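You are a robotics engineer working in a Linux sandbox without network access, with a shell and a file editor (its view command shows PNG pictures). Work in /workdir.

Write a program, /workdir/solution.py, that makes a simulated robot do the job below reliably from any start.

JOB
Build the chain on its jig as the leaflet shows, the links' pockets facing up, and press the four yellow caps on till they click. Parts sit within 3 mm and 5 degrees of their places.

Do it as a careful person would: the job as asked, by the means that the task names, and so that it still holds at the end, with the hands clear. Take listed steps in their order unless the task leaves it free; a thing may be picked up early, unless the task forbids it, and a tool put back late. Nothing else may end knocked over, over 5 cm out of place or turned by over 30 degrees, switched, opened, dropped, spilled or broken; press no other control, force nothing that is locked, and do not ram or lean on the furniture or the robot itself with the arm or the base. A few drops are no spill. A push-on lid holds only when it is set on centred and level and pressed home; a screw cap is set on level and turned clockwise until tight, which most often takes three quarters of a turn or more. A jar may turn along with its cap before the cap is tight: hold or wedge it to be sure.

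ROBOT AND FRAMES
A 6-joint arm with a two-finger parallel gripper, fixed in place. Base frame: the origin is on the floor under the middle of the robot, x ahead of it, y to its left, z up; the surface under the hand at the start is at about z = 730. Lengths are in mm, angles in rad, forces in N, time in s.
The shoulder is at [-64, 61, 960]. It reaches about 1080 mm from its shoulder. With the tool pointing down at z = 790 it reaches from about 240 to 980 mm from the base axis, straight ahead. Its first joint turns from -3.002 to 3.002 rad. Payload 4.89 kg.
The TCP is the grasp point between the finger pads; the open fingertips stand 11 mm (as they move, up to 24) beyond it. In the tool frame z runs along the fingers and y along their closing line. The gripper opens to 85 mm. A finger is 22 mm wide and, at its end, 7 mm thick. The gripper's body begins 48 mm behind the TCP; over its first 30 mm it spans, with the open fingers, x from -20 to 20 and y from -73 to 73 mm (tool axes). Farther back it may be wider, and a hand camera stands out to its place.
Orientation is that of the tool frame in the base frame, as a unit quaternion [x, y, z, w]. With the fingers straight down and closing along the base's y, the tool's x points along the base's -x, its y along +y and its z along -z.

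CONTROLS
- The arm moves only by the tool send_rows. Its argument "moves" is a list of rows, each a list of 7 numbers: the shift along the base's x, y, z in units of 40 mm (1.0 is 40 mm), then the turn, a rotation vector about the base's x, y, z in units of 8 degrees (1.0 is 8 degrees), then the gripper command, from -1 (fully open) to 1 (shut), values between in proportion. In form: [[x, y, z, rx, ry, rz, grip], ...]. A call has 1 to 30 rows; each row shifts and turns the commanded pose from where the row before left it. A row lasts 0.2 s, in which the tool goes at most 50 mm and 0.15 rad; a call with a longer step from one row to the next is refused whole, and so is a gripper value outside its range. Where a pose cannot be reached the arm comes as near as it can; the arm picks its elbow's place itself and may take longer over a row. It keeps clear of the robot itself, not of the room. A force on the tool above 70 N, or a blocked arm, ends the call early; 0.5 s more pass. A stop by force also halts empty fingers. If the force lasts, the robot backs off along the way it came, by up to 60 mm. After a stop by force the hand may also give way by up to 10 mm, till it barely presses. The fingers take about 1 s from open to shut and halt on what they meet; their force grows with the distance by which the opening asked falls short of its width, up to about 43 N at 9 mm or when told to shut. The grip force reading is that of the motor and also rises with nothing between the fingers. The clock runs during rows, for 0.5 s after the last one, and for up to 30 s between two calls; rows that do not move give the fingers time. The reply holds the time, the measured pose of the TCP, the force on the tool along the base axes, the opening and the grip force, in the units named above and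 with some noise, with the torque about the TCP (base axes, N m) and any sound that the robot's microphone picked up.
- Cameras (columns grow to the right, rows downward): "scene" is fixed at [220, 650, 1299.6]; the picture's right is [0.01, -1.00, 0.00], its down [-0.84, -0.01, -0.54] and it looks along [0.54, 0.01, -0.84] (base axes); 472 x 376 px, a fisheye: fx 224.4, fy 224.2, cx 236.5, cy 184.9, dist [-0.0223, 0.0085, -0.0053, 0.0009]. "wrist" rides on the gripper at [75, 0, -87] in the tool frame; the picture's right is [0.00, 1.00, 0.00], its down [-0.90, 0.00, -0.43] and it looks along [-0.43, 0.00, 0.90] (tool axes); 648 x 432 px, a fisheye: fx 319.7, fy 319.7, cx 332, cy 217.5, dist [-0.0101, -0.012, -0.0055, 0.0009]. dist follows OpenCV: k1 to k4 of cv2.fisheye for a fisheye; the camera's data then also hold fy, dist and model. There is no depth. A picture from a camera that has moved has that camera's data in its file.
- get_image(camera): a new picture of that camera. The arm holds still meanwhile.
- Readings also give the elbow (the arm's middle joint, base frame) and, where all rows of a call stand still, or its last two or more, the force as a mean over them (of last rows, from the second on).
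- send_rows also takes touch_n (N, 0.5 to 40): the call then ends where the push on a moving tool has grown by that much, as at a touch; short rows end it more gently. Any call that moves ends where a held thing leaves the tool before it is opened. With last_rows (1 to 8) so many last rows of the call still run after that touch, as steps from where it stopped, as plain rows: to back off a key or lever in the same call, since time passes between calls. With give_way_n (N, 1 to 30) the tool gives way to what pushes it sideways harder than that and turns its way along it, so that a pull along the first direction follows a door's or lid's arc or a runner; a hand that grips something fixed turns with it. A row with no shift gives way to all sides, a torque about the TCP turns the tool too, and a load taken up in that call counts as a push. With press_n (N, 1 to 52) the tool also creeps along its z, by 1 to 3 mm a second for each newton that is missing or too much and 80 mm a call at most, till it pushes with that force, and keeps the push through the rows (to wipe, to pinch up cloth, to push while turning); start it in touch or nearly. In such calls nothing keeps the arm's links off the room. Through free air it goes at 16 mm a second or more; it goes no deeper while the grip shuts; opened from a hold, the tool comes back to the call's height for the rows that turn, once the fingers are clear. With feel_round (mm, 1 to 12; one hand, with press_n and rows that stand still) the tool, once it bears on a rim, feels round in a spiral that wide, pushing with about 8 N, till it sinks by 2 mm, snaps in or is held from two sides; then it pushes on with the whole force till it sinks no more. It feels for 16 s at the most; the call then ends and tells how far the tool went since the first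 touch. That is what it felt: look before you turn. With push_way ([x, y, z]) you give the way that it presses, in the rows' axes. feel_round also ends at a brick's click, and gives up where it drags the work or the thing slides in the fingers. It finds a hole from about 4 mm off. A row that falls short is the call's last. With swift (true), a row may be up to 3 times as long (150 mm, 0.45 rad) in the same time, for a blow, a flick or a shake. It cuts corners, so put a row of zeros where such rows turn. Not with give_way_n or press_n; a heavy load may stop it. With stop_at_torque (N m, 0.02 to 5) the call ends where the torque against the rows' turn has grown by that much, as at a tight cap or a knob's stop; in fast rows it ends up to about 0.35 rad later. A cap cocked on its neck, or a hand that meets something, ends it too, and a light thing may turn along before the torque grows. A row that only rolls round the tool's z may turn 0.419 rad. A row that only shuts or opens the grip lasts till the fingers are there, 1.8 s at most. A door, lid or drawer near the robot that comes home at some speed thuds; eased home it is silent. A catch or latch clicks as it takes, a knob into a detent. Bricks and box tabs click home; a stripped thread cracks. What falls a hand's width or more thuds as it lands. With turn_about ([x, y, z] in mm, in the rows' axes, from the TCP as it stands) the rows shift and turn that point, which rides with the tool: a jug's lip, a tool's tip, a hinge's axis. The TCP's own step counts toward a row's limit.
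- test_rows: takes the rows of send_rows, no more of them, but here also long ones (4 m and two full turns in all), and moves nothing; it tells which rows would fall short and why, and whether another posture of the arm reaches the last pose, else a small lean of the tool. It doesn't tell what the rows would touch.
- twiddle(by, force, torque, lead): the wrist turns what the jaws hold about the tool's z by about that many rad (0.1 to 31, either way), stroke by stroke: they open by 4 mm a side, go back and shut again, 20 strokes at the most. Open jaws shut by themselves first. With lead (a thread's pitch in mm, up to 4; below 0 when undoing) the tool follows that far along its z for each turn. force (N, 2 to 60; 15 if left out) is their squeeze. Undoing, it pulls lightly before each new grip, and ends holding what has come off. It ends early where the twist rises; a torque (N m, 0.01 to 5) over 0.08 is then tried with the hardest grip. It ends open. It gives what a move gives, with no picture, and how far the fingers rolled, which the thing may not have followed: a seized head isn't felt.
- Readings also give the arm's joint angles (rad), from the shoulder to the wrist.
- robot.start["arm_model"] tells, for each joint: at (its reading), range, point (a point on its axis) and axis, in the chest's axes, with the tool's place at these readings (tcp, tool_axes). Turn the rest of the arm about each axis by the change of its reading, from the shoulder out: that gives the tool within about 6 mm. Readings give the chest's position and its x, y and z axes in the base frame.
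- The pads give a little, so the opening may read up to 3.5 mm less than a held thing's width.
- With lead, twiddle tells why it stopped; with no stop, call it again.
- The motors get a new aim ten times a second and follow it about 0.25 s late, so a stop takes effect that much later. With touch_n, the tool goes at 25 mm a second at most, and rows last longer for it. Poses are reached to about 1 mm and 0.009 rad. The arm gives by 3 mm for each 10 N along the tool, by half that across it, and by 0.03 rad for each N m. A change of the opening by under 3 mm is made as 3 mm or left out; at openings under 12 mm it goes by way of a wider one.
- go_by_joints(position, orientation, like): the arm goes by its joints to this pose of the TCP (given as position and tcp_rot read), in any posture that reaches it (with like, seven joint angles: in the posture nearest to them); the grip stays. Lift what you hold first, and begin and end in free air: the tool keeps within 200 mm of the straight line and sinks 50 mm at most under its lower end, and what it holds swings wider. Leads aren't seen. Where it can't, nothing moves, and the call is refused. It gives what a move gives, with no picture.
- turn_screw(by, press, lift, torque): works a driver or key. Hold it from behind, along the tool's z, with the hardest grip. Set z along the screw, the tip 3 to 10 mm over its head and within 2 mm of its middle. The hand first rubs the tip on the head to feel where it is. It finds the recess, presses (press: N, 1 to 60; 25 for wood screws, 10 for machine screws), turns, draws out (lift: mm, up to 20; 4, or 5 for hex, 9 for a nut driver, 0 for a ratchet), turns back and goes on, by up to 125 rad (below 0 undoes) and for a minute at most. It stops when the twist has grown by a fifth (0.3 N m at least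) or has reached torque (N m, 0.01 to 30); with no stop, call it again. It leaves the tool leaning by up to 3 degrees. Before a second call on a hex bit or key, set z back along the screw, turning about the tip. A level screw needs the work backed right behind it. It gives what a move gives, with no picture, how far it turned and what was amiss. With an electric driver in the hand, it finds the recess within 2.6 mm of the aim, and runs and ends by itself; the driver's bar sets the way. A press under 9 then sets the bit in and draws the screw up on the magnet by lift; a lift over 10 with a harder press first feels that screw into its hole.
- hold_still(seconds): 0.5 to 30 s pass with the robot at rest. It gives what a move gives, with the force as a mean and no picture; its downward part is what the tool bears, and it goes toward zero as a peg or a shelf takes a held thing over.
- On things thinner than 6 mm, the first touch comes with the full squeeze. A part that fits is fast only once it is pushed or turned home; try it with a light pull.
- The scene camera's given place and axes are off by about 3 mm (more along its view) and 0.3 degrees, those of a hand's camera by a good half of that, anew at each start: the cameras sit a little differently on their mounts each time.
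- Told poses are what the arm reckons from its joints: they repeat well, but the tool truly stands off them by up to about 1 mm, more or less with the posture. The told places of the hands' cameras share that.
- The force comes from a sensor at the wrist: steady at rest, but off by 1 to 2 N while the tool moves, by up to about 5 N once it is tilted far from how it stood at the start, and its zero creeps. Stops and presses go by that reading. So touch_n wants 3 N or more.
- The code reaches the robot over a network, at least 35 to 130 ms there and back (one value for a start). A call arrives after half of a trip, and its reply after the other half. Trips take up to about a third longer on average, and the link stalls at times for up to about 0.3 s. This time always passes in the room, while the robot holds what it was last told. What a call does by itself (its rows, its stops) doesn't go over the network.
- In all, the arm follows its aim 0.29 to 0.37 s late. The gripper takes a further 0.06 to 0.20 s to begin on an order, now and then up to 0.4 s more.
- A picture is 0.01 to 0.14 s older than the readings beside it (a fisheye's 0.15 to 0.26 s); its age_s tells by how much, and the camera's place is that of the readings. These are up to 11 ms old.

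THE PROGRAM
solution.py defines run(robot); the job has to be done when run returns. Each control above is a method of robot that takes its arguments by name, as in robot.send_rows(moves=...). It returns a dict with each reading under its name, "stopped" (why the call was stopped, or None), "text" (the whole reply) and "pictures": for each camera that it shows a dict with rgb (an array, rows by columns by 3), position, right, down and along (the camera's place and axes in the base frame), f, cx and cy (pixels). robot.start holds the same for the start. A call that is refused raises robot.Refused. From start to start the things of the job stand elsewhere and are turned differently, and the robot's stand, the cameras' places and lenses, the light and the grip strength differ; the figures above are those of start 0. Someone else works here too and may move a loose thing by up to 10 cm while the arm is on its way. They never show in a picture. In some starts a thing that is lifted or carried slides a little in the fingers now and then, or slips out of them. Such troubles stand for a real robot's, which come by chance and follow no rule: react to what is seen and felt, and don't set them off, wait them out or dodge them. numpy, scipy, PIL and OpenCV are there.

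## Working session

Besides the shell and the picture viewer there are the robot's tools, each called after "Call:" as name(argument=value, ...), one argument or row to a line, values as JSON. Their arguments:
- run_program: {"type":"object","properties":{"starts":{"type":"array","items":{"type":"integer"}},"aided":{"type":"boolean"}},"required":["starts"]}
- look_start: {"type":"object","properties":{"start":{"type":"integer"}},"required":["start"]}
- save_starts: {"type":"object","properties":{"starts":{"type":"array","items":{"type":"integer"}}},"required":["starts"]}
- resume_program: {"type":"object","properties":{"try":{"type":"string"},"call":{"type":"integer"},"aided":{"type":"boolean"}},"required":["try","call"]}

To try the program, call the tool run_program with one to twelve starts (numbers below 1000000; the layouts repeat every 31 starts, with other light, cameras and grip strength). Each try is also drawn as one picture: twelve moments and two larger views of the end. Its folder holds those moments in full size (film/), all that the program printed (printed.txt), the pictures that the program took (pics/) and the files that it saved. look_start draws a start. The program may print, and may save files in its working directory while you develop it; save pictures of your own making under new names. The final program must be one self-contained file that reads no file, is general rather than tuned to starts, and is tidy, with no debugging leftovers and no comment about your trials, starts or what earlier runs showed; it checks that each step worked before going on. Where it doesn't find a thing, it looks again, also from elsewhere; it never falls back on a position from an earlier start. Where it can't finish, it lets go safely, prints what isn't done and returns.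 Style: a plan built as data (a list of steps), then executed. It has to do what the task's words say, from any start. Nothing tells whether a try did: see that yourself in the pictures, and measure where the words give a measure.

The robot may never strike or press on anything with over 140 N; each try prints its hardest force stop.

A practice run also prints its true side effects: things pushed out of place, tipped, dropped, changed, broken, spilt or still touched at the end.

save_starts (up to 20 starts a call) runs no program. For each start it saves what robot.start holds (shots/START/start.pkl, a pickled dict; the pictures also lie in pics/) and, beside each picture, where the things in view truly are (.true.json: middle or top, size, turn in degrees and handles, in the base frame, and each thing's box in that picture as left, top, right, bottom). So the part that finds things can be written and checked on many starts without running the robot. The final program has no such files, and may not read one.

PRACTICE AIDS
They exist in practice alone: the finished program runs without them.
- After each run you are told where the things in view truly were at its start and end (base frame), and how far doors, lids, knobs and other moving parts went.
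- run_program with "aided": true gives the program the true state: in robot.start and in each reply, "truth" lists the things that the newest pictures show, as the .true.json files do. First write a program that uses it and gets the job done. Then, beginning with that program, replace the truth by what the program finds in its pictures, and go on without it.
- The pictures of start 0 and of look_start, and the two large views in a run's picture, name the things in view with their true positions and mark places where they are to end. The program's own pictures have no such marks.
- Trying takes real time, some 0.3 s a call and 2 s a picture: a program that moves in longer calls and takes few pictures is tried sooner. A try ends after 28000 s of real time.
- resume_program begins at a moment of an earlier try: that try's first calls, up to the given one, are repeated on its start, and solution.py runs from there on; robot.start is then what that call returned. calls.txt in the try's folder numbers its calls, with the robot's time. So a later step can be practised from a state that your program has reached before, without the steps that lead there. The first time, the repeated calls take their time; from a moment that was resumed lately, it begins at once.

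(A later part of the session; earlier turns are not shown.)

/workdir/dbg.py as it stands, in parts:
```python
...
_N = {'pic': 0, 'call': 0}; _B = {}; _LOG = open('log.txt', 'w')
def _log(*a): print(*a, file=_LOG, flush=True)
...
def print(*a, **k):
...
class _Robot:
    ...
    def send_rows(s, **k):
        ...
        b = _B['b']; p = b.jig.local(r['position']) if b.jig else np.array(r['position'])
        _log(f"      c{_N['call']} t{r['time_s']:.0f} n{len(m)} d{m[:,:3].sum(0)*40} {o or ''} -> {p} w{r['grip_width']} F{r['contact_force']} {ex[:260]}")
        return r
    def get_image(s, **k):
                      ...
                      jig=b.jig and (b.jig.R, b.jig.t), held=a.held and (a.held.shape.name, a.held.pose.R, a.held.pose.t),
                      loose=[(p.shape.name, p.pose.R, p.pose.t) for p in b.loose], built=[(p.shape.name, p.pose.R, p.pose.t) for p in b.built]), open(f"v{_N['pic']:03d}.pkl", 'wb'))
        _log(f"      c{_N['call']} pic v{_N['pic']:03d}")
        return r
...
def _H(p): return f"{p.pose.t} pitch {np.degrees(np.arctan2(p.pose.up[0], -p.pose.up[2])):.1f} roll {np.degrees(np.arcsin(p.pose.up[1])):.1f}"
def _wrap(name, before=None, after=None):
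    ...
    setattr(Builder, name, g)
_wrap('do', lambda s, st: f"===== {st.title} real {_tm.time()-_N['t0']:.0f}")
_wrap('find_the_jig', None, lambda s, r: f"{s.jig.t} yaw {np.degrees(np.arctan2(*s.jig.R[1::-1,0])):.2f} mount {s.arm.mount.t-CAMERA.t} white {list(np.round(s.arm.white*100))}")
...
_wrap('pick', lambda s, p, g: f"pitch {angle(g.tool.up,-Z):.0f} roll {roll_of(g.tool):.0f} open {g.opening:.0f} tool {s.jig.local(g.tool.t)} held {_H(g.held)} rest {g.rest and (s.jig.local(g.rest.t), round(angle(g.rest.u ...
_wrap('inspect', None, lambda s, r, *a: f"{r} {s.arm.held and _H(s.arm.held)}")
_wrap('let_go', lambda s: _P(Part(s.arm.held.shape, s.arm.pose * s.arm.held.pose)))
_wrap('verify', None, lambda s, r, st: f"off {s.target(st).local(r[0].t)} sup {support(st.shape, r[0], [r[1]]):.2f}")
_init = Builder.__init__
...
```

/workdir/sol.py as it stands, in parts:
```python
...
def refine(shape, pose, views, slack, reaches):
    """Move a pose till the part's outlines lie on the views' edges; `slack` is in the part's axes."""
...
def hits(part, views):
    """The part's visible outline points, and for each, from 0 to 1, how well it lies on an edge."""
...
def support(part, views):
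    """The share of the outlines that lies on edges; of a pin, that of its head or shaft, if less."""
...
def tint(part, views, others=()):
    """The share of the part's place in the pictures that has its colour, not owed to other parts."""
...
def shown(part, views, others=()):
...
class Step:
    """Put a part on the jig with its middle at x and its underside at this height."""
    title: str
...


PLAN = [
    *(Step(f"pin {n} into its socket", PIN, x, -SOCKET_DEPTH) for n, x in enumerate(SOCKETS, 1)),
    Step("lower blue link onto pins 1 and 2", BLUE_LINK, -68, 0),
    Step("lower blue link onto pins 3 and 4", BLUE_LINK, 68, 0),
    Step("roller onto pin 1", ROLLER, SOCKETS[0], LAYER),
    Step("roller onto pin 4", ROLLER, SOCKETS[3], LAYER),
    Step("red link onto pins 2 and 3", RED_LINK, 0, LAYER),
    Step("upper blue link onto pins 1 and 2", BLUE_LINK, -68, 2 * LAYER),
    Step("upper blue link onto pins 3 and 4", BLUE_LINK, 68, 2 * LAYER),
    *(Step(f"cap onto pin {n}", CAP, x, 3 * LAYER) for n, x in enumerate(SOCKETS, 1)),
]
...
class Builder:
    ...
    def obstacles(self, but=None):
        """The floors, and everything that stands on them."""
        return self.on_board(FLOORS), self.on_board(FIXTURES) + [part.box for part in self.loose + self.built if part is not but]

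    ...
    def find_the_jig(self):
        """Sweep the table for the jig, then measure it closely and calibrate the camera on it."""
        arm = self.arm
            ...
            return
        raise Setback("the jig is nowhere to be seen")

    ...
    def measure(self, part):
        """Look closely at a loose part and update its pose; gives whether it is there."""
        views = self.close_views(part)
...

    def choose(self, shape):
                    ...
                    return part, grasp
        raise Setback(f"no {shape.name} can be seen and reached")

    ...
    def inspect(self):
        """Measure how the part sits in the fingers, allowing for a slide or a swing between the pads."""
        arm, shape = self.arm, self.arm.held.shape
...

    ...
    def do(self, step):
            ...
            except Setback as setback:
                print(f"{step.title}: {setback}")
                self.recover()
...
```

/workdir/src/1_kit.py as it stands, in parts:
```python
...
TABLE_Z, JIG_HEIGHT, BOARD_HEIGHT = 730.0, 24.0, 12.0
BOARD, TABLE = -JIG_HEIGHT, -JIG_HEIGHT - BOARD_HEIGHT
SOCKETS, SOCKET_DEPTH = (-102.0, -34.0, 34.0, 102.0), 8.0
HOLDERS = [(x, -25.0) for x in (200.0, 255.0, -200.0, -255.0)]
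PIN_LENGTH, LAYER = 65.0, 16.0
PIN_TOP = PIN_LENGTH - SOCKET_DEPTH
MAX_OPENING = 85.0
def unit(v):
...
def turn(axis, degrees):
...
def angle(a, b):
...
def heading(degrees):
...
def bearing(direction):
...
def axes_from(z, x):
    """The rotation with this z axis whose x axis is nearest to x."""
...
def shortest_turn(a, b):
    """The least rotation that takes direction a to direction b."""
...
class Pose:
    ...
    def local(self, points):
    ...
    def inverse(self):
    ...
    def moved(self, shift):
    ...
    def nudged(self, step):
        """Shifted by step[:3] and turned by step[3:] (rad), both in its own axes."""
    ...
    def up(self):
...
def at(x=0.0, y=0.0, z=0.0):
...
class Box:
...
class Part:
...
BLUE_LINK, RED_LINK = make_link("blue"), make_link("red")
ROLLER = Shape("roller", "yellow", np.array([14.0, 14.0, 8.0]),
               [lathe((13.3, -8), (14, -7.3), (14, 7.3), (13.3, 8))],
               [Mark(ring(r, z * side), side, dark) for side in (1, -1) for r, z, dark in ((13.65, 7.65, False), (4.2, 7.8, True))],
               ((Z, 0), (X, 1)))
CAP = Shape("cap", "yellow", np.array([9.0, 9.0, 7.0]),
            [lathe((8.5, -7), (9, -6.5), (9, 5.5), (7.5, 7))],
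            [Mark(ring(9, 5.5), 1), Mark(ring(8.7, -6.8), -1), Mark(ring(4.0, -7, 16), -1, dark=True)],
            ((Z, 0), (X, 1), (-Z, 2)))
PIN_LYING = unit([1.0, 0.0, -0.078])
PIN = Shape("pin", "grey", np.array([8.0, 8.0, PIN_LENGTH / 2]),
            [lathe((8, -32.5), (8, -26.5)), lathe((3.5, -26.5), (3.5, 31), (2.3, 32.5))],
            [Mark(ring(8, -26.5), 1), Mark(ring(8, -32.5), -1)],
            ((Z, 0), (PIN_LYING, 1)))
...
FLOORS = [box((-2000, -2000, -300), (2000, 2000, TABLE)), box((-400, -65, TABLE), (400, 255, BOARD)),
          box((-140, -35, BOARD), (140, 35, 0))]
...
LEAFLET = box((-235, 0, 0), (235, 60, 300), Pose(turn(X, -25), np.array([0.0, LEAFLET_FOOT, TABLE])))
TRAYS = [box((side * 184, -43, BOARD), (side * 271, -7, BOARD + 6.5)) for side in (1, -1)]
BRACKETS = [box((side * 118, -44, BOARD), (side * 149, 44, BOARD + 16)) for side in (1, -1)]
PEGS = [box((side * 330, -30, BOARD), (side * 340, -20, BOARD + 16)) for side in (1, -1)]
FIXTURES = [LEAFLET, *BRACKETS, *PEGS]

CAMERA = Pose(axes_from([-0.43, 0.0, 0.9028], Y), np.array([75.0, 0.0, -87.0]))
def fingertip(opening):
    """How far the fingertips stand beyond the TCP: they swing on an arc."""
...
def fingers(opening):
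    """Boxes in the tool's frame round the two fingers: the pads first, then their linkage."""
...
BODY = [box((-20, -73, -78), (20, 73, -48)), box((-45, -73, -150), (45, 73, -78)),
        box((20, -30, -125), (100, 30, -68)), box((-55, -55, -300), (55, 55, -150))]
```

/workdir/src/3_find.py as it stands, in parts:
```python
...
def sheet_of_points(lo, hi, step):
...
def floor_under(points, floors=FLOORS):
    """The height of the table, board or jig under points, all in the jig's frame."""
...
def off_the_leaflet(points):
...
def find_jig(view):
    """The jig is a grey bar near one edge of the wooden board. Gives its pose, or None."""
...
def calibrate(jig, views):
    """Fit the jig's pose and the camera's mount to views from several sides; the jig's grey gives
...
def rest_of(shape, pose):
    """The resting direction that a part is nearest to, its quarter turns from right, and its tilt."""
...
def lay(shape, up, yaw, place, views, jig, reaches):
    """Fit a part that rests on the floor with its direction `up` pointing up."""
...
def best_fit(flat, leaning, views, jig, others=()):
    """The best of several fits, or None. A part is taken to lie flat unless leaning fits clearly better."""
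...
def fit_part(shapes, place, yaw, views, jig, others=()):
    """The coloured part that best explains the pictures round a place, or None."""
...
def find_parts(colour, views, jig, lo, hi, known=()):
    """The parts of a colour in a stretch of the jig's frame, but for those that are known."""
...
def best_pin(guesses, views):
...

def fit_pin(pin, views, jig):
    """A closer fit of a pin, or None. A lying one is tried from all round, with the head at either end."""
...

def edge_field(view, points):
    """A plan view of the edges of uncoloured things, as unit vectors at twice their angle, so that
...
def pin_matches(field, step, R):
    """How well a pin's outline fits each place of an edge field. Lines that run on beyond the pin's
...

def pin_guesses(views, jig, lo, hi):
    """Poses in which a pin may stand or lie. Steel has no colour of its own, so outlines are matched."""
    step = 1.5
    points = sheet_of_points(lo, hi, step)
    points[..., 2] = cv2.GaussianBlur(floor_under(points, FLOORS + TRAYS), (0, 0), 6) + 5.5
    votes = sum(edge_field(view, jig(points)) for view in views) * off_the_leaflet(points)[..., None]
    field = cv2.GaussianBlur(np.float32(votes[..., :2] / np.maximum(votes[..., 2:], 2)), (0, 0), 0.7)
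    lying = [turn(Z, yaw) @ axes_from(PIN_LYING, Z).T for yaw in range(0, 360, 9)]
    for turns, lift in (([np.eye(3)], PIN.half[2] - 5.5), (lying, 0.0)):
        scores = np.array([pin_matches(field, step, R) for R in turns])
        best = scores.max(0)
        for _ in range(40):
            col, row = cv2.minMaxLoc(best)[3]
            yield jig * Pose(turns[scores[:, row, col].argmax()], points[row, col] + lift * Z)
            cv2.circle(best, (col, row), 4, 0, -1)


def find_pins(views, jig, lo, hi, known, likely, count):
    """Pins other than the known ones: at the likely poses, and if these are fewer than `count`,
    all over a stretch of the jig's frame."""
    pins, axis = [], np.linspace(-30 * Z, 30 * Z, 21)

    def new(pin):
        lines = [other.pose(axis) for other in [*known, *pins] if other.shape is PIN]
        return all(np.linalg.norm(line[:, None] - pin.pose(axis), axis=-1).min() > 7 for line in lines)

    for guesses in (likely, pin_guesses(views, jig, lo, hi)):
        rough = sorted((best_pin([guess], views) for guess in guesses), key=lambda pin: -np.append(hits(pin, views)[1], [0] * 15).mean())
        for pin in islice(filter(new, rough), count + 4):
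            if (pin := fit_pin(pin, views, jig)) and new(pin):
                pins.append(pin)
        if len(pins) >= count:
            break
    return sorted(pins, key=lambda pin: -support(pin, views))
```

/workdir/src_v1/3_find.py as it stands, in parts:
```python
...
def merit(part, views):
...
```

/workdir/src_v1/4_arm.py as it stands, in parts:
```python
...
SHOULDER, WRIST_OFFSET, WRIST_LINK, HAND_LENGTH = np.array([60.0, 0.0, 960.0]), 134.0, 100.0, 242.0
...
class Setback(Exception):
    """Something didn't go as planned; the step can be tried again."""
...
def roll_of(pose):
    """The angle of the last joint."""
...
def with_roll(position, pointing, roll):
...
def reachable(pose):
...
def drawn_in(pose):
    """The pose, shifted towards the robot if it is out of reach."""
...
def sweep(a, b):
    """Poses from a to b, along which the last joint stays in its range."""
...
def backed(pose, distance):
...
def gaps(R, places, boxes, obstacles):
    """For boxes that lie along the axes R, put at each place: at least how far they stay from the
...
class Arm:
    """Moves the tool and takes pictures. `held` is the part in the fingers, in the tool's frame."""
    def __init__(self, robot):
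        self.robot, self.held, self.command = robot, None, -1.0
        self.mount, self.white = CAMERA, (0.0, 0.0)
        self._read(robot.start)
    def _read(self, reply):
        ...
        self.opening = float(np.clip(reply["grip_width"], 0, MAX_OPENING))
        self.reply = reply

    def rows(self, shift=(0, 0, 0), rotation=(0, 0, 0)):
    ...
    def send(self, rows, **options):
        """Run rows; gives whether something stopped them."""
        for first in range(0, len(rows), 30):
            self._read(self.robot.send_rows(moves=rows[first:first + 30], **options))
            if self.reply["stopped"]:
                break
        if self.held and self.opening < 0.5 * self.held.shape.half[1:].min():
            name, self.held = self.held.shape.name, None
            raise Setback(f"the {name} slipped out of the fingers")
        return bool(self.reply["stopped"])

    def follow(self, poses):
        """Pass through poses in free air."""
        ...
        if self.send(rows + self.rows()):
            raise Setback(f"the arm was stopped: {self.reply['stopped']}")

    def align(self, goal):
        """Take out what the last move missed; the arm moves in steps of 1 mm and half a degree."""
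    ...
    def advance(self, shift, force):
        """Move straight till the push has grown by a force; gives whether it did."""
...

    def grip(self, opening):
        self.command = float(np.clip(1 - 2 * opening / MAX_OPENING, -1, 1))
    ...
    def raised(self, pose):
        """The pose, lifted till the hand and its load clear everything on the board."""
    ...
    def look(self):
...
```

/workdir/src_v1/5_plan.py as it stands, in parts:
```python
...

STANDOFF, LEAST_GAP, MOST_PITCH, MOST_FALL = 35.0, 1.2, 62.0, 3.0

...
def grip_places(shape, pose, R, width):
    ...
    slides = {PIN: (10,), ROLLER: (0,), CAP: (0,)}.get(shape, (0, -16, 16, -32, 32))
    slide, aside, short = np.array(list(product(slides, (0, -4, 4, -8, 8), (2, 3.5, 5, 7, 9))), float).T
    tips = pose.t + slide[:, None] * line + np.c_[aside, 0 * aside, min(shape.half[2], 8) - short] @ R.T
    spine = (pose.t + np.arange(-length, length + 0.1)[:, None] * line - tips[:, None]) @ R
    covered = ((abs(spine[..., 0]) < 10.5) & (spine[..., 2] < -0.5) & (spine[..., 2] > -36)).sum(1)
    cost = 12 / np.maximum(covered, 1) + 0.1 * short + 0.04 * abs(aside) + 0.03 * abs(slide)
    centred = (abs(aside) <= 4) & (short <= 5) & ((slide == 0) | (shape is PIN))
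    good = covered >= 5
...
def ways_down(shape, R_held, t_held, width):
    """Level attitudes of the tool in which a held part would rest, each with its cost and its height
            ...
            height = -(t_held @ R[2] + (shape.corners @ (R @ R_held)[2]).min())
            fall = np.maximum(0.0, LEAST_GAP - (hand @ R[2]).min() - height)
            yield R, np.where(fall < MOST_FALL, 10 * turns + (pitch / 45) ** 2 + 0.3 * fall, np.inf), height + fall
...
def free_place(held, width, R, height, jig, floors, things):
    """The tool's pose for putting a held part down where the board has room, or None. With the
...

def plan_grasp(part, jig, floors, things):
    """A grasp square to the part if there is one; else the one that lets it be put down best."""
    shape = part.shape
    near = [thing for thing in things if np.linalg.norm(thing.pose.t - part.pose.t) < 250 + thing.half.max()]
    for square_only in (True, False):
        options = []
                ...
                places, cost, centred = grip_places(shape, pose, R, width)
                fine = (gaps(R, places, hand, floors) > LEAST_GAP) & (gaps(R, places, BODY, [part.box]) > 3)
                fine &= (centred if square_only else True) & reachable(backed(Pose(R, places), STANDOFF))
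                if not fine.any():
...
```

```bash
cd /workdir && python3 - <<'E'
def sub(f,a,b,n=1):
    s=open(f).read(); assert s.count(a)>=1,(f,a); open(f,'w').write(s.replace(a,b) if n==0 else s.replace(a,b,n))
f='src/3_find.py'
s=open(f).read()
i=s.index('def fit_pin('); j=s.index('def edge_field(')
s=s[:i]+'''def fit_pin(pose, views, jig):
    """The pin near a pose, or None. A lying one is tried from all round, with the head at either end."""
    pin = best_pin([pose], views)
    if pose.up[2] < 0.9:
        starts = product((0, -4, 4), (0, -3, 3), (0, -6, 6), (0, 180))
        pin = best_pin([pose.nudged([x, y, z, np.radians(end), 0, 0]) for x, y, z, end in starts], views)
        starts = product((0, -2, 2), (0, -3, 3), (0, -4, 4), (0, -4, 4))
        pin = best_pin([pin.pose.nudged([x, 0, z, *np.radians([swing, tilt, 0])]) for x, z, swing, tilt in starts], views)
        pose = pin.pose
    return best_fit([lay(PIN, rest_of(PIN, pose)[0], bearing(pose.up), pose.t, views, jig, (3, 2))], [pin], views, jig)


'''+s[j:]
i=s.index('def pin_guesses(')
s=s[:i]+'''def pin_guesses(views, jig, lo, hi):
    """Poses in which a pin may stand or lie, the best first. Steel has no colour of its own, so
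    outlines are matched."""
    step, pins = 1.5, []
    points = sheet_of_points(lo, hi, step)
    points[..., 2] = cv2.GaussianBlur(floor_under(points, FLOORS + TRAYS), (0, 0), 6) + 5.5
    votes = sum(edge_field(view, jig(points)) for view in views) * off_the_leaflet(points)[..., None]
    field = cv2.GaussianBlur(np.float32(votes[..., :2] / np.maximum(votes[..., 2:], 2)), (0, 0), 0.7)
    lying = [turn(Z, yaw) @ axes_from(PIN_LYING, Z).T for yaw in range(0, 360, 9)]
    for turns, lift in (([np.eye(3)], PIN.half[2] - 5.5), (lying, 0.0)):
        scores = np.array([pin_matches(field, step, R) for R in turns])
        best = scores.max(0)
        for _ in range(40):
            col, row = cv2.minMaxLoc(best)[3]
            pins.append(best_pin([jig * Pose(turns[scores[:, row, col].argmax()], points[row, col] + lift * Z)], views))
            cv2.circle(best, (col, row), 4, 0, -1)
    for pin in sorted(pins, key=lambda pin: -np.append(hits(pin, views)[1], [0] * 15).mean()):
        yield pin.pose


def find_pins(views, jig, lo, hi, known, likely, count):
    """Pins other than the known ones: at the likely poses, and if these give fewer than `count`,
    all over a stretch of the jig's frame."""
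    pins, axis = [], np.linspace(-30 * Z, 30 * Z, 21)

    def new(pose):
        lines = [other.pose(axis) for other in [*known, *pins] if other.shape is PIN]
        return all(np.linalg.norm(line[:, None] - pose(axis), axis=-1).min() > 7 for line in lines)

    for guesses in (likely, pin_guesses(views, jig, lo, hi)):
        for guess in islice(filter(new, guesses), count + 4):
            if (pin := fit_pin(guess, views, jig)) and new(pin.pose):
                pins.append(pin)
        if len(pins) >= count:
            break
    return sorted(pins, key=lambda pin: -support(pin, views))
'''
open(f,'w').write(s)
sub('src/1_kit.py','FIXTURES = [LEAFLET, *BRACKETS, *PEGS]','FIXTURES = [LEAFLET, *BRACKETS, *PEGS] + [Box(floor.pose.moved(-3 * Z), floor.half) for floor in FLOORS[2:] + TRAYS]')
p='src/5_plan.py'
sub(p,'STANDOFF, LEAST_GAP, MOST_PITCH, MOST_FALL = 35.0, 1.2, 62.0, 3.0','STANDOFF, LEAST_GAP, EASY_GAP, MOST_PITCH, MOST_FALL = 35.0, 0.3, 1.2, 62.0, 3.0')
sub(p,'(2, 3.5, 5, 7, 9))','(2, 3.5, 5, 6, 7, 9))')
sub(p,'''    covered = ((abs(spine[..., 0]) < 10.5) & (spine[..., 2] < -0.5) & (spine[..., 2] > -36)).sum(1)
    cost = 12 / np.maximum(covered, 1) + 0.1 * short + 0.04 * abs(aside) + 0.03 * abs(slide)
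''','''    depth = -spine[..., 2] * (abs(spine[..., 0]) < 10.5)
    covered = ((0.5 < depth) & (depth < 36)).sum(1)
    cost = 12 / np.maximum(covered, 1) + 3 / np.clip(depth.max(1), 0.5, 6) + 0.1 * short + 0.04 * abs(aside) + 0.03 * abs(slide)
''')
sub(p,'fall = np.maximum(0.0, LEAST_GAP - (hand','fall = np.maximum(0.0, EASY_GAP - (hand')
sub(p,'''def plan_grasp(part, jig, floors, things):
    """A grasp square to the part if there is one; else the one that lets it be put down best."""''','''def plan_grasp(part, jig, floors, things, for_use=True):
    """For use, a grasp square to the part if there is one; else the one that lets it be put down best."""''')
sub(p,'for square_only in (True, False):','for square_only in (True, False) if for_use else (False,):')
sub(p,'''                fine = (gaps(R, places, hand, floors) > LEAST_GAP) & (gaps(R, places, BODY, [part.box]) > 3)
''','''                headroom = gaps(R, places, hand, floors)
                cost += 0.7 * (headroom < EASY_GAP)
                fine = (headroom > LEAST_GAP) & (gaps(R, places, BODY, [part.box]) > 3)
''')
a='src/4_arm.py'
sub(a,'''        self.robot, self.held, self.command = robot, None, -1.0
''','''        self.robot, self.held, self.command, self.clicked = robot, None, -1.0, False
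''')
sub(a,'''        self.reply = reply
''','''        self.stopped = reply.get("stopped")
        self.clicked |= any(sound in str(reply.get("heard")) for sound in ("snap", "click"))
''')
sub(a,'''            self._read(self.robot.send_rows(moves=rows[first:first + 30], **options))
            if self.reply["stopped"]:
''','''            try:
                self._read(self.robot.send_rows(moves=rows[first:first + 30], **options))
            except self.robot.Refused as refusal:
                raise Setback(f"a move was refused: {refusal}") from refusal
            if self.stopped:
''')
sub(a,'return bool(self.reply["stopped"])','return bool(self.stopped)')
sub(a,"{self.reply['stopped']}","{self.stopped}")
sub(a,'''    def grip(self, opening):''','''    def press(self, force):
        self.send(self.rows() * 20, press_n=force)

    def grip(self, opening):''')
E
cat > src/6_job.py <<'E'


# ---------------------------------------------------------------------------------------------
# The job
# ---------------------------------------------------------------------------------------------

@dataclass(frozen=True)
class Step:
    """Put a part on the jig with its middle at x and its underside at this height."""
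    title: str
    shape: Shape
    x: float
    height: float

    def covers(self, other):
        return self.height > other.height and abs(self.x - other.x) < self.shape.half[0] + other.shape.half[0]


PLAN = [
    *(Step(f"pin {n} into its socket", PIN, x, -SOCKET_DEPTH) for n, x in enumerate(SOCKETS, 1)),
    Step("lower blue link onto pins 1 and 2", BLUE_LINK, -68, 0),
    Step("lower blue link onto pins 3 and 4", BLUE_LINK, 68, 0),
    Step("roller onto pin 1", ROLLER, SOCKETS[0], LAYER),
    Step("roller onto pin 4", ROLLER, SOCKETS[3], LAYER),
    Step("red link onto pins 2 and 3", RED_LINK, 0, LAYER),
    Step("upper blue link onto pins 1 and 2", BLUE_LINK, -68, 2 * LAYER),
    Step("upper blue link onto pins 3 and 4", BLUE_LINK, 68, 2 * LAYER),
    *(Step(f"cap onto pin {n}", CAP, x, 3 * LAYER) for n, x in enumerate(SOCKETS, 1)),
]

# Places of the camera over the board for a survey, and for a wider one when a part is missing.
SURVEY = [(-260, 20), (0, 20), (260, 20)]
WIDE_SURVEY = [(-380, 130), (-340, -130), (0, -130), (340, -130), (380, 130), (0, 70)]
SEARCH_AREA = (-540, -280), (540, 370)
TRIES = 15


class Builder:
    """Carries out the plan. `built` lists the steps that are done, `loose` the parts that lie about."""

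    def __init__(self, robot):
        self.arm = Arm(robot)
        self.jig = self.work = None
        self.loose, self.built, self.clicked = [], [], set()

    def remaining(self):
        return [step for step in PLAN if step not in self.built]

    def target(self, step):
        return Part(step.shape, self.jig * at(step.x, 0, step.height + step.shape.half[2]))

    def parts(self, but=None):
        return [part for part in self.loose if part is not but] + [self.target(step) for step in self.built]

    # ----- getting about -----

    def on_board(self, boxes):
        return [Box(self.jig * piece.pose, piece.half) for piece in boxes]

    def obstacles(self, but=None):
        """The floors, and everything that stands on them."""
        return self.on_board(FLOORS + TRAYS), self.on_board(FIXTURES) + [part.box for part in self.parts(but)]

    def near_leaflet(self, pose):
        return self.jig is not None and gaps(pose.R, pose.t, fingers(MAX_OPENING) + BODY, self.on_board([LEAFLET]))[0] < 10

    def go_above(self, goal):
        """Up and across at a safe height; by way of the jig if the leaflet is in the way."""
        arm = self.arm
        start, end = arm.raised(arm.pose), arm.raised(goal)
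        way = [arm.raised(pose) for pose in sweep(start, end)]
        if any(self.near_leaflet(pose) for pose in way[1:-1]):
            hub = with_roll(self.jig((0, 0, 110)), -Z, (roll_of(start) + roll_of(end)) / 2)
            way = [arm.raised(pose) for pose in sweep(start, hub) + sweep(hub, end)]
        arm.follow(([start] * 2 if np.linalg.norm(start.t - arm.pose.t) > 5 else []) + way)

    def come_down(self, goal):
        """From above, feeling for anything in the way."""
        if self.arm.advance(goal.t - self.arm.pose.t, 8):
            raise Setback("the hand met something on its way down")
        self.arm.align(goal)

    def look_from(self, pose):
        self.go_above(pose)
        return self.arm.look()

    def overview(self, x, y):
        R = self.jig.R @ turn(X, -12) @ axes_from(-Z, -Y)
        return self.look_from(Pose(R, self.jig((x, y, 335)) - R @ CAMERA.t))

    def close_views(self, part):
        """Two pictures of a part, from left and right; a lying roller or cap is seen from both ends."""
        centre, options = part.pose.t, []
        along = 0 if abs(part.pose.up[2]) > 0.5 else {ROLLER: 1, CAP: 1, PIN: -1}.get(part.shape, 0)
        for lean, roll in product((0, 0.2, 0.4, 0.7), range(-150, 151, 30)):
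            R = with_roll(centre, unit(lean * unit((centre - SHOULDER) * [1, 1, 0]) - Z), roll).R
            poses = [Pose(R, centre - R @ (20, y, 112)) for y in (65, -65)]
            cost = 10 * lean + abs(roll - roll_of(self.arm.pose)) / 90 - 5 * along * abs(R[:, 1] @ part.pose.up)
            options.append((cost + 100 * sum(not reachable(pose) or self.near_leaflet(pose) for pose in poses), poses))
        poses = min(options, key=lambda option: option[0])[1]
        return [self.look_from(pose) for pose in sorted(poses, key=lambda pose: np.linalg.norm(pose.t - self.arm.pose.t))]

    # ----- finding things -----

    def find_the_jig(self):
        """Sweep the table for the jig, then measure it closely and calibrate the camera on it."""
        arm = self.arm
        arm.grip(MAX_OPENING)
        height = max(arm.pose.t[2], TABLE_Z + 350)
        arm.follow([drawn_in(Pose(arm.pose.R, np.r_[arm.pose.t[:2], height]))])
        ahead = bearing(arm.pose.t - SHOULDER)
        for radius, swing in product((600, 480, 720), (0, 30, -30, 60, -60)):
            self.jig = None
            self.jig = find_jig(self.look_from(with_roll(np.r_[(SHOULDER + radius * heading(ahead + swing))[:2], height], -Z, 0)))
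            self.jig = self.jig and find_jig(self.overview(0, 0))
            if not self.jig:
                continue
            level = [Pose(self.jig.R @ axes_from(-Z, x), self.jig((0, 0, 90))) for x in (X, -X, -Y)]
            self.work, opposite = sorted(level[:2], key=lambda pose: abs(roll_of(pose)))
            views = [self.look_from(pose) for pose in (opposite * at(x=-30), level[2] * at(x=-40), self.work * at(x=-70), self.work * at(x=20))]
            self.jig, arm.mount, arm.white = calibrate(self.jig, views)
            return
        raise Setback("the jig is nowhere to be seen")

    def survey(self, spots):
        views, self.loose = [self.overview(x, y) for x, y in spots], []
        for colour in ("blue", "red", "yellow"):
            self.loose += find_parts(colour, views, self.jig, *SEARCH_AREA, self.parts())
        if pins := sum(step.shape is PIN for step in self.remaining()):
            in_holders = [self.jig * at(x, y, BOARD + PIN.half[2]) for x, y in HOLDERS]
            self.loose += find_pins(views, self.jig, *SEARCH_AREA, self.parts(), in_holders, pins)

    def measure(self, part):
        """Look closely at a loose part and update its pose; gives whether it is there."""
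        views, others = self.close_views(part), self.parts(but=part)
        if part.shape is PIN:
            place, standing = self.jig.local(part.pose.t), [part.pose] if part.pose.up[2] > 0.9 else []
            found = next(iter(find_pins(views, self.jig, place - 75, place + 75, others, standing, 1)), None)
        else:
            found = fit_part([part.shape], part.pose.t, bearing(part.pose.R[:, 0]), views, self.jig, others)
        if found:
            part.pose = found.pose
        return bool(found)

    def choose(self, shape):
        """A loose part of this shape and a grasp for it; or, if all are hemmed in, a neighbour to
        move away. What has fallen on the jig comes first, then what lies ready and near."""
        def bother(part):
            return floor_under(self.jig.local(part.pose.t)) < 0, rest_of(shape, part.pose)[1], np.linalg.norm(part.pose.t - self.jig.t)

        for spots in (None, SURVEY, WIDE_SURVEY):
            if spots:
                self.survey(spots)
            for part in sorted((part for part in self.loose if part.shape is shape), key=bother):
                if not self.measure(part):
                    if not spots:
                        break
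                    self.loose.remove(part)
                elif grasp := plan_grasp(part, self.jig, *self.obstacles(but=part)):
                    return part, grasp
        hemmed = [part.box for part in self.loose if part.shape is shape]
        for part in self.loose if hemmed else []:
            if 0 < gaps(part.pose.R, part.pose.t, [Box(at(), part.shape.half)], hemmed)[0] + 5 < 35 and self.measure(part):
                if grasp := plan_grasp(part, self.jig, *self.obstacles(but=part), for_use=False):
                    return part, grasp
        raise Setback(f"no {shape.name} can be seen and reached")

    # ----- handling -----

    def pick(self, part, grasp):
        arm, name, ready = self.arm, part.shape.name, backed(grasp.tool, STANDOFF)
        self.go_above(ready)
        arm.grip(grasp.opening)
        self.come_down(ready)
        if arm.advance(grasp.tool.t - arm.pose.t, 6) and np.linalg.norm(grasp.tool.t - arm.pose.t) > 3:
            raise Setback(f"the fingers met something on their way to the {name}")
        centre = arm.pose.local(part.pose.t) * [1, 0, 1]
        arm.grip(0)
        if abs(arm.opening - grasp.width) > 3:
            arm.grip(max(grasp.opening, arm.opening + 4))
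            raise Setback(f"the fingers missed the {name}")
        self.loose.remove(part)
        arm.held = Part(part.shape, Pose(grasp.held.pose.R, centre))

    def let_go(self):
        arm = self.arm
        part, arm.held = Part(arm.held.shape, arm.pose * arm.held.pose), None
        arm.grip(arm.opening + 14)
        arm.follow([backed(arm.pose, STANDOFF)])
        return part

    def put_down(self, rest):
        self.go_above(rest)
        self.arm.advance(rest.t - self.arm.pose.t, 4)
        self.loose.append(self.let_go())

    def set_aside(self):
        """Put the held part down on the board, wherever there is room."""
        held, width = self.arm.held, self.arm.opening
        ways = sorted(ways_down(held.shape, held.pose.R, held.pose.t, width), key=lambda way: way[1])
        rests = (free_place(held, width, R, height, self.jig, *self.obstacles()) for R, _, height in ways)
        self.put_down(next(filter(None, rests), Pose(self.work.R, self.jig((0, 130, BOARD + fingertip(0))))))

    def inspect(self):
        """Measure how the part sits in the fingers, allowing for a slide or a swing between the pads."""
        arm, shape = self.arm, self.arm.held.shape
        view = arm.look()
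        steady = Part(shape, refine(shape, view.tool * arm.held.pose, [view], (1.2, 0.6, 0.6, 0.3, 0.5, 0.5), (4, 2, 2)))
        starts = [view.tool * at(x, 0, z) * arm.held.pose * Pose(turn(Y, pitch), np.zeros(3)) for x, z, pitch in product((0, -7, 7), (0, 5), (0, -12, 12))]
        slid = [Part(shape, refine(shape, start, [view], (3, 0.6, 3, 0.3, 8, 0.5), (6, 4, 2, 2))) for start in starts]
        best = max([steady] + slid, key=lambda part: merit(part, [view]) * (1.15 if part is steady else 1))
        if not shown(best, [view]):
            raise Setback(f"the {shape.name} can't be made out in the fingers")
        arm.held = Part(shape, view.tool.inverse() * best.pose)
        if angle(arm.held.pose.up, -Z) > 15:
            raise Setback(f"the {shape.name} has swung in the fingers")

    def seating(self, target):
        """The tool's pose that puts the held part at a target pose."""
        held = self.arm.held
        R = shortest_turn(self.work.R @ held.pose.up, Z) @ self.work.R
        if not held.shape.round:
            length = R @ held.pose.R[:, 0]
            R = shortest_turn(length, target.R[:, 0] * np.sign(length @ target.R[:, 0])) @ R
        return Pose(R, target.t - R @ held.pose.t)

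    def insert(self, step):
        """Lower the held part into its place. If it stands on a rim, feel for the hole or look again."""
        arm, target = self.arm, self.target(step).pose
        entry = (0 if step.shape is PIN else PIN_TOP) - step.height
        beside = target.moved(np.copysign(75, self.jig.local(arm.pose.t)[1] + 50) * self.jig.R[:, 1])

        def above():
            return (arm.pose * arm.held.pose).t[2] - target.t[2]

        for attempt in range(3):
            self.go_above(self.seating(beside))
            self.inspect()
            hover = self.seating(target).moved((entry + 5) * Z)
            self.go_above(hover)
            arm.advance(hover.t - arm.pose.t, 8) or arm.align(hover)
            arm.advance(-(above() + 3) * Z, 6)
            if attempt and above() > entry - 4:
                arm.send(arm.rows() * 3, press_n=10, feel_round=3)
            if above() < entry - 4:
                break
        else:
            raise Setback(f"the {step.shape.name} does not go into its place")
        if above() > 2.5:
            arm.advance(-(above() + 3) * Z, 15)

    def press_on(self, step):
        """Press the held cap till it clicks; if it gives in the grip instead, use the shut fingertips."""
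        arm = self.arm
        arm.press(35)
        self.let_go()
        top = Pose(self.work.R, self.target(step).pose((0, 0, CAP.half[2] + fingertip(0))))
        for force in (42, 52):
            if arm.clicked:
                break
            self.go_above(top)
            arm.grip(0)
            self.come_down(top.moved(8 * Z))
            if arm.advance(-11 * Z, 5):
                arm.press(force)
            arm.follow([backed(arm.pose, 50)])
        if arm.clicked:
            self.clicked.add(step)

    # ----- checking -----

    def in_place(self, step, views):
        target = self.target(step).pose
        part = Part(step.shape, refine(step.shape, target, views, (1.5, 1.5, 0.5, 1, 1, 1), (4, 2, 2)))
        return np.linalg.norm(part.pose.t - target.t) < 3 and shown(part, views)

    def review(self):
        """Look the jig over, and strike off a step whose part should be on top but isn't there. A cap
        that has clicked stays: pulling it would lift the whole chain."""
        self.arm.grip(MAX_OPENING)
        view = self.look_from(Pose(self.jig.R @ axes_from(-Z, -Y), self.jig((0, 10, 115))))
        for step in self.built:
            if any(other.covers(step) for other in self.built) or self.in_place(step, [view]):
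                continue
            if not self.in_place(step, self.close_views(self.target(step))) and step not in self.clicked:
                self.built.remove(step)
                raise Setback(f"the {step.shape.name} is not in its place ({step.title})")

    # ----- the plan -----

    def free_the_hand(self):
        arm = self.arm
        if arm.held:
            self.set_aside()
        arm.follow([arm.raised(arm.pose)])
        arm.grip(MAX_OPENING)

    def work_on(self, step):
        """Do a step, or bring its part into a handier pose for the next try."""
        arm = self.arm
        part, grasp = self.choose(step.shape)
        self.pick(part, grasp)
        if grasp.rest:
            self.put_down(grasp.rest)
            self.free_the_hand()
            return
        arm.clicked = False
        self.insert(step)
        if step.shape is CAP:
            self.press_on(step)
        else:
            self.let_go()
        self.built.append(step)
        self.free_the_hand()
        self.review()

    def build(self):
        """Always take up the first step that isn't done; after a setback, take stock first."""
        self.find_the_jig()
        tries, upset = Counter(), False
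        while self.remaining():
            step = self.remaining()[0]
            tries[step] += 1
            if tries[step] > TRIES:
                raise Setback(f"too many tries at: {step.title}")
            try:
                if upset:
                    self.free_the_hand()
                    self.loose = []
                    self.review()
                self.work_on(step)
                upset = False
            except Setback as setback:
                print(f"{step.title}: {setback}")
                upset = True


def run(robot):
    builder = Builder(robot)
    try:
        builder.build()
    except Setback as setback:
        print(f"Stopped: {setback}")
    finally:
        with suppress(Setback):
            builder.free_the_hand()
    for step in PLAN:
        if step not in builder.built:
            print(f"Not done: {step.title}")
        elif step.shape is CAP and step not in builder.clicked:
            print(f"Pressed, but no click was heard: {step.title}")
E
python3 - <<'E'
s=open('/workdir/dbg.py').read()
s=s.replace("for p in b.built])","for p in map(b.target, b.built)])")
s=s.replace("_wrap('do', ","_wrap('work_on', ")
s=s.replace("""_wrap('verify', None, lambda s, r, st: f"off {s.target(st).local(r[0].t)} sup {support(st.shape, r[0], [r[1]]):.2f}")""",
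"""def _ip(s, r, st, vs):
    t = s.target(st).pose; p = Part(st.shape, refine(st.shape, t, vs, (1.5, 1.5, 0.5, 1, 1, 1), (4, 2, 2)))
    return f"{r} {st.shape.name}{st.x:.0f} n{len(vs)} off {t.local(p.pose.t)} sup {support(p, vs):.2f} tint {0 if st.shape is PIN else tint(p, vs):.2f}"
_wrap('in_place', None, _ip)
_look = Arm.look
def _lk(s): _B['v'] = _look(s); return _B['v']
Arm.look = _lk""")
s=s.replace("""_wrap('inspect', None, lambda s, r, *a: f"{r} {s.arm.held and _H(s.arm.held)}")""","""_wrap('inspect', None, lambda s, r, *a: f"sup {support(Part(s.arm.held.shape, _B['v'].tool * s.arm.held.pose), [_B['v']]):.2f} {_H(s.arm.held)}")""")
s=s.replace("""        _log(f"      c{_N['call']} t{""","""        _log(f"      c{_N['call']} t{""")
open('/workdir/dbg.py','w').write(s)
E
./build.sh dbg.py; cat t_plan.py
```

```text
from tv import *
import time,sys
np.set_printoptions(precision=1,suppress=True,linewidth=200)
SH={'blue link':BLUE_LINK,'red link':RED_LINK,'bronze roller':ROLLER,'pin cap':CAP,'chain pin':PIN}
def world(jig,parts):
    W=lambda b:Box(jig*b.pose,b.half)
    return [W(b) for b in FLOORS],[W(b) for b in FIXTURES]
def desc(g):
    if g is None: return 'NONE'
    s=f"pitch {angle(g.tool.up,-Z):.0f} held {g.held.pose.t} open {g.opening:.0f} roll {roll_of(g.tool):.0f}"
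    if g.rest: s+=f" -> rest {(g.rest*g.held.pose).t} pitch {angle(g.rest.up,-Z):.0f} turns {rest_of(g.held.shape,g.rest*g.held.pose)[1]}"
    return s
if __name__=='__main__':
  for d in sorted(glob.glob('runs/008*')):
    jig,mount,white=pickle.load(open(d+'/cal.pk','rb'))
    vs=[LV(f,mount,white) for f in sorted(glob.glob(d+'/*survey.pkl'))]
    try: P=[Part(SH[n],p) for n,p in pickle.load(open(d+'/parts.pk','rb'))]
    except Exception:
        P=[p for c in ('blue','red','yellow') for p in find_parts(c,vs,jig,(-520,-260),(520,360))]+pins_in_holders(vs,jig)
        pickle.dump([([k for k in SH if SH[k] is p.shape][0],p.pose) for p in P],open(d+'/parts.pk','wb'))
    print(d,len(P),[round(support(PIN,p.pose,vs),2) for p in P if p.shape is PIN])
    fl,fx=world(jig,P)
    for p in P:
        q=p
        for k in range(4):
            t0=time.time(); g=plan_grasp(q,jig,fl,fx+[o.box for o in P if o is not p])
            if k or g is None or g.rest or g.opening-g.width<10 or angle(g.tool.up,-Z)>1 or abs(g.held.pose.t[0])>1: print('  '*(k+1),q.shape.name,q.pose.t,'tilt %.0f'%angle(q.pose.up,Z),desc(g),'%.1fs'%(time.time()-t0))
            if g is None or not g.rest: break
            pp=g.rest*g.held.pose; up=rest_of(q.shape,pp)[0]; pp=standard(q.shape,pp)
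            q=Part(q.shape,Pose(pp.R,resting(q.shape,up,0,pp.t,jig).t))
```

```bash
cd /workdir && ls && wc -l src/*.py && cat build.sh dbg.py
```

```text
__pycache__
base.py
build.sh
cam.py
col.py
crops.py
dbg.py
mont.py
o1.txt
o2.txt
pics
runs
shots
show.py
sol.py
solution.py
src
src_v1
start0
summ.py
sv.py
t_an.py
t_cal.py
t_find.py
t_pin.py
t_pin2.py
t_plan.py
tmp.py
tv.py
x_drop.py
x_prof.py
  220 src/1_kit.py
  203 src/2_vision.py
  227 src/3_find.py
  148 src/4_arm.py
  126 src/5_plan.py
  351 src/6_job.py
 1275 total
#!/bin/bash
# build.sh [extra files] : final solution = src/[0-9]_*.py ; extras are appended (dev only)
cd /workdir; cat src/[0-9]_*.py > sol.py; cat sol.py "$@" > solution.py; python3 -m py_compile solution.py


# ---- development hooks ----
import pickle as _pk, time as _tm, traceback as _tb
np.set_printoptions(precision=1, suppress=True, linewidth=220)
_N = {'pic': 0, 'call': 0}; _B = {}; _LOG = open('log.txt', 'w')
def _log(*a): print(*a, file=_LOG, flush=True)
_print = print
def print(*a, **k):
    _print(*a, **k)
    if 'file' not in k: _log('>>', *a)
class _Robot:
    def __init__(s, r): s.r = r; s.start = r.start
    def __getattr__(s, n): return getattr(s.r, n)
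    def send_rows(s, **k):
        r = s.r.send_rows(**k); _N['call'] += 1
        ex = ' '.join(l for l in r['text'].split('\n') if not l.startswith(('time', 'posi', 'tcp', 'contact', 'ft_', 'grip', 'joint', 'elbow', 'chest')))
        ex = ex.replace("the force on the tool changed by as much as was asked; the commanded pose now lies on the row's line, as far along as the tool got", 'TOUCH')
        o = {a: b for a, b in k.items() if a != 'moves'}; m = np.array(k['moves'])
        b = _B['b']; p = b.jig.local(r['position']) if b.jig else np.array(r['position'])
        _log(f"      c{_N['call']} t{r['time_s']:.0f} n{len(m)} d{m[:,:3].sum(0)*40} {o or ''} -> {p} w{r['grip_width']} F{r['contact_force']} {ex[:260]}")
        return r
    def get_image(s, **k):
        r = s.r.get_image(**k); _N['call'] += 1; _N['pic'] += 1; b = _B['b']; a = b.arm
        _pk.dump(dict(pictures=r['pictures'], pose=(a.pose.t, None), w=a.opening, truth=r.get('truth'), mount=(a.mount.R, a.mount.t), white=a.white,
                      jig=b.jig and (b.jig.R, b.jig.t), held=a.held and (a.held.shape.name, a.held.pose.R, a.held.pose.t),
                      loose=[(p.shape.name, p.pose.R, p.pose.t) for p in b.loose], built=[(p.shape.name, p.pose.R, p.pose.t) for p in map(b.target, b.built)]), open(f"v{_N['pic']:03d}.pkl", 'wb'))
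        _log(f"      c{_N['call']} pic v{_N['pic']:03d}")
        return r
def _P(p):
    j = _B['b'].jig
    return f"{p.shape.name}{j.local(p.pose.t)}T{angle(p.pose.up, Z):.0f}"
def _H(p): return f"{p.pose.t} pitch {np.degrees(np.arctan2(p.pose.up[0], -p.pose.up[2])):.1f} roll {np.degrees(np.arcsin(p.pose.up[1])):.1f}"
def _wrap(name, before=None, after=None):
    f = getattr(Builder, name, None)
    if f is None: return
    def g(s, *a, **k):
        if before: _log(' ', name, before(s, *a, **k))
        r = f(s, *a, **k)
        if after: _log('  =', name, after(s, r, *a, **k))
        return r
    setattr(Builder, name, g)
_wrap('work_on', lambda s, st: f"===== {st.title} real {_tm.time()-_N['t0']:.0f}")
_wrap('find_the_jig', None, lambda s, r: f"{s.jig.t} yaw {np.degrees(np.arctan2(*s.jig.R[1::-1,0])):.2f} mount {s.arm.mount.t-CAMERA.t} white {list(np.round(s.arm.white*100))}")
_wrap('survey', None, lambda s, r, *a: f"{len(s.loose)} " + ' '.join(_P(p) for p in s.loose))
_wrap('measure', lambda s, p: _P(p), lambda s, r, p: f"{r} {_P(p)}")
_wrap('pick', lambda s, p, g: f"pitch {angle(g.tool.up,-Z):.0f} roll {roll_of(g.tool):.0f} open {g.opening:.0f} tool {s.jig.local(g.tool.t)} held {_H(g.held)} rest {g.rest and (s.jig.local(g.rest.t), round(angle(g.rest.up,-Z)))}", lambda s, r, p, g: _H(s.arm.held))
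_wrap('inspect', None, lambda s, r, *a: f"sup {support(Part(s.arm.held.shape, _B['v'].tool * s.arm.held.pose), [_B['v']]):.2f} {_H(s.arm.held)}")
_wrap('let_go', lambda s: _P(Part(s.arm.held.shape, s.arm.pose * s.arm.held.pose)))
def _ip(s, r, st, vs):
    t = s.target(st).pose; p = Part(st.shape, refine(st.shape, t, vs, (1.5, 1.5, 0.5, 1, 1, 1), (4, 2, 2)))
    return f"{r} {st.shape.name}{st.x:.0f} n{len(vs)} off {t.local(p.pose.t)} sup {support(p, vs):.2f} tint {0 if st.shape is PIN else tint(p, vs):.2f}"
_wrap('in_place', None, _ip)
_look = Arm.look
def _lk(s): _B['v'] = _look(s); return _B['v']
Arm.look = _lk
_init = Builder.__init__
def _i(s, robot): _B['b'] = s; _init(s, _Robot(robot))
Builder.__init__ = _i
_run = run
def run(robot):
    _N['t0'] = _tm.time()
    try: _run(robot)
    except BaseException: _print(_tb.format_exc()[-1500:]); _log(_tb.format_exc())
    _log('END real', round(_tm.time() - _N['t0']))
```

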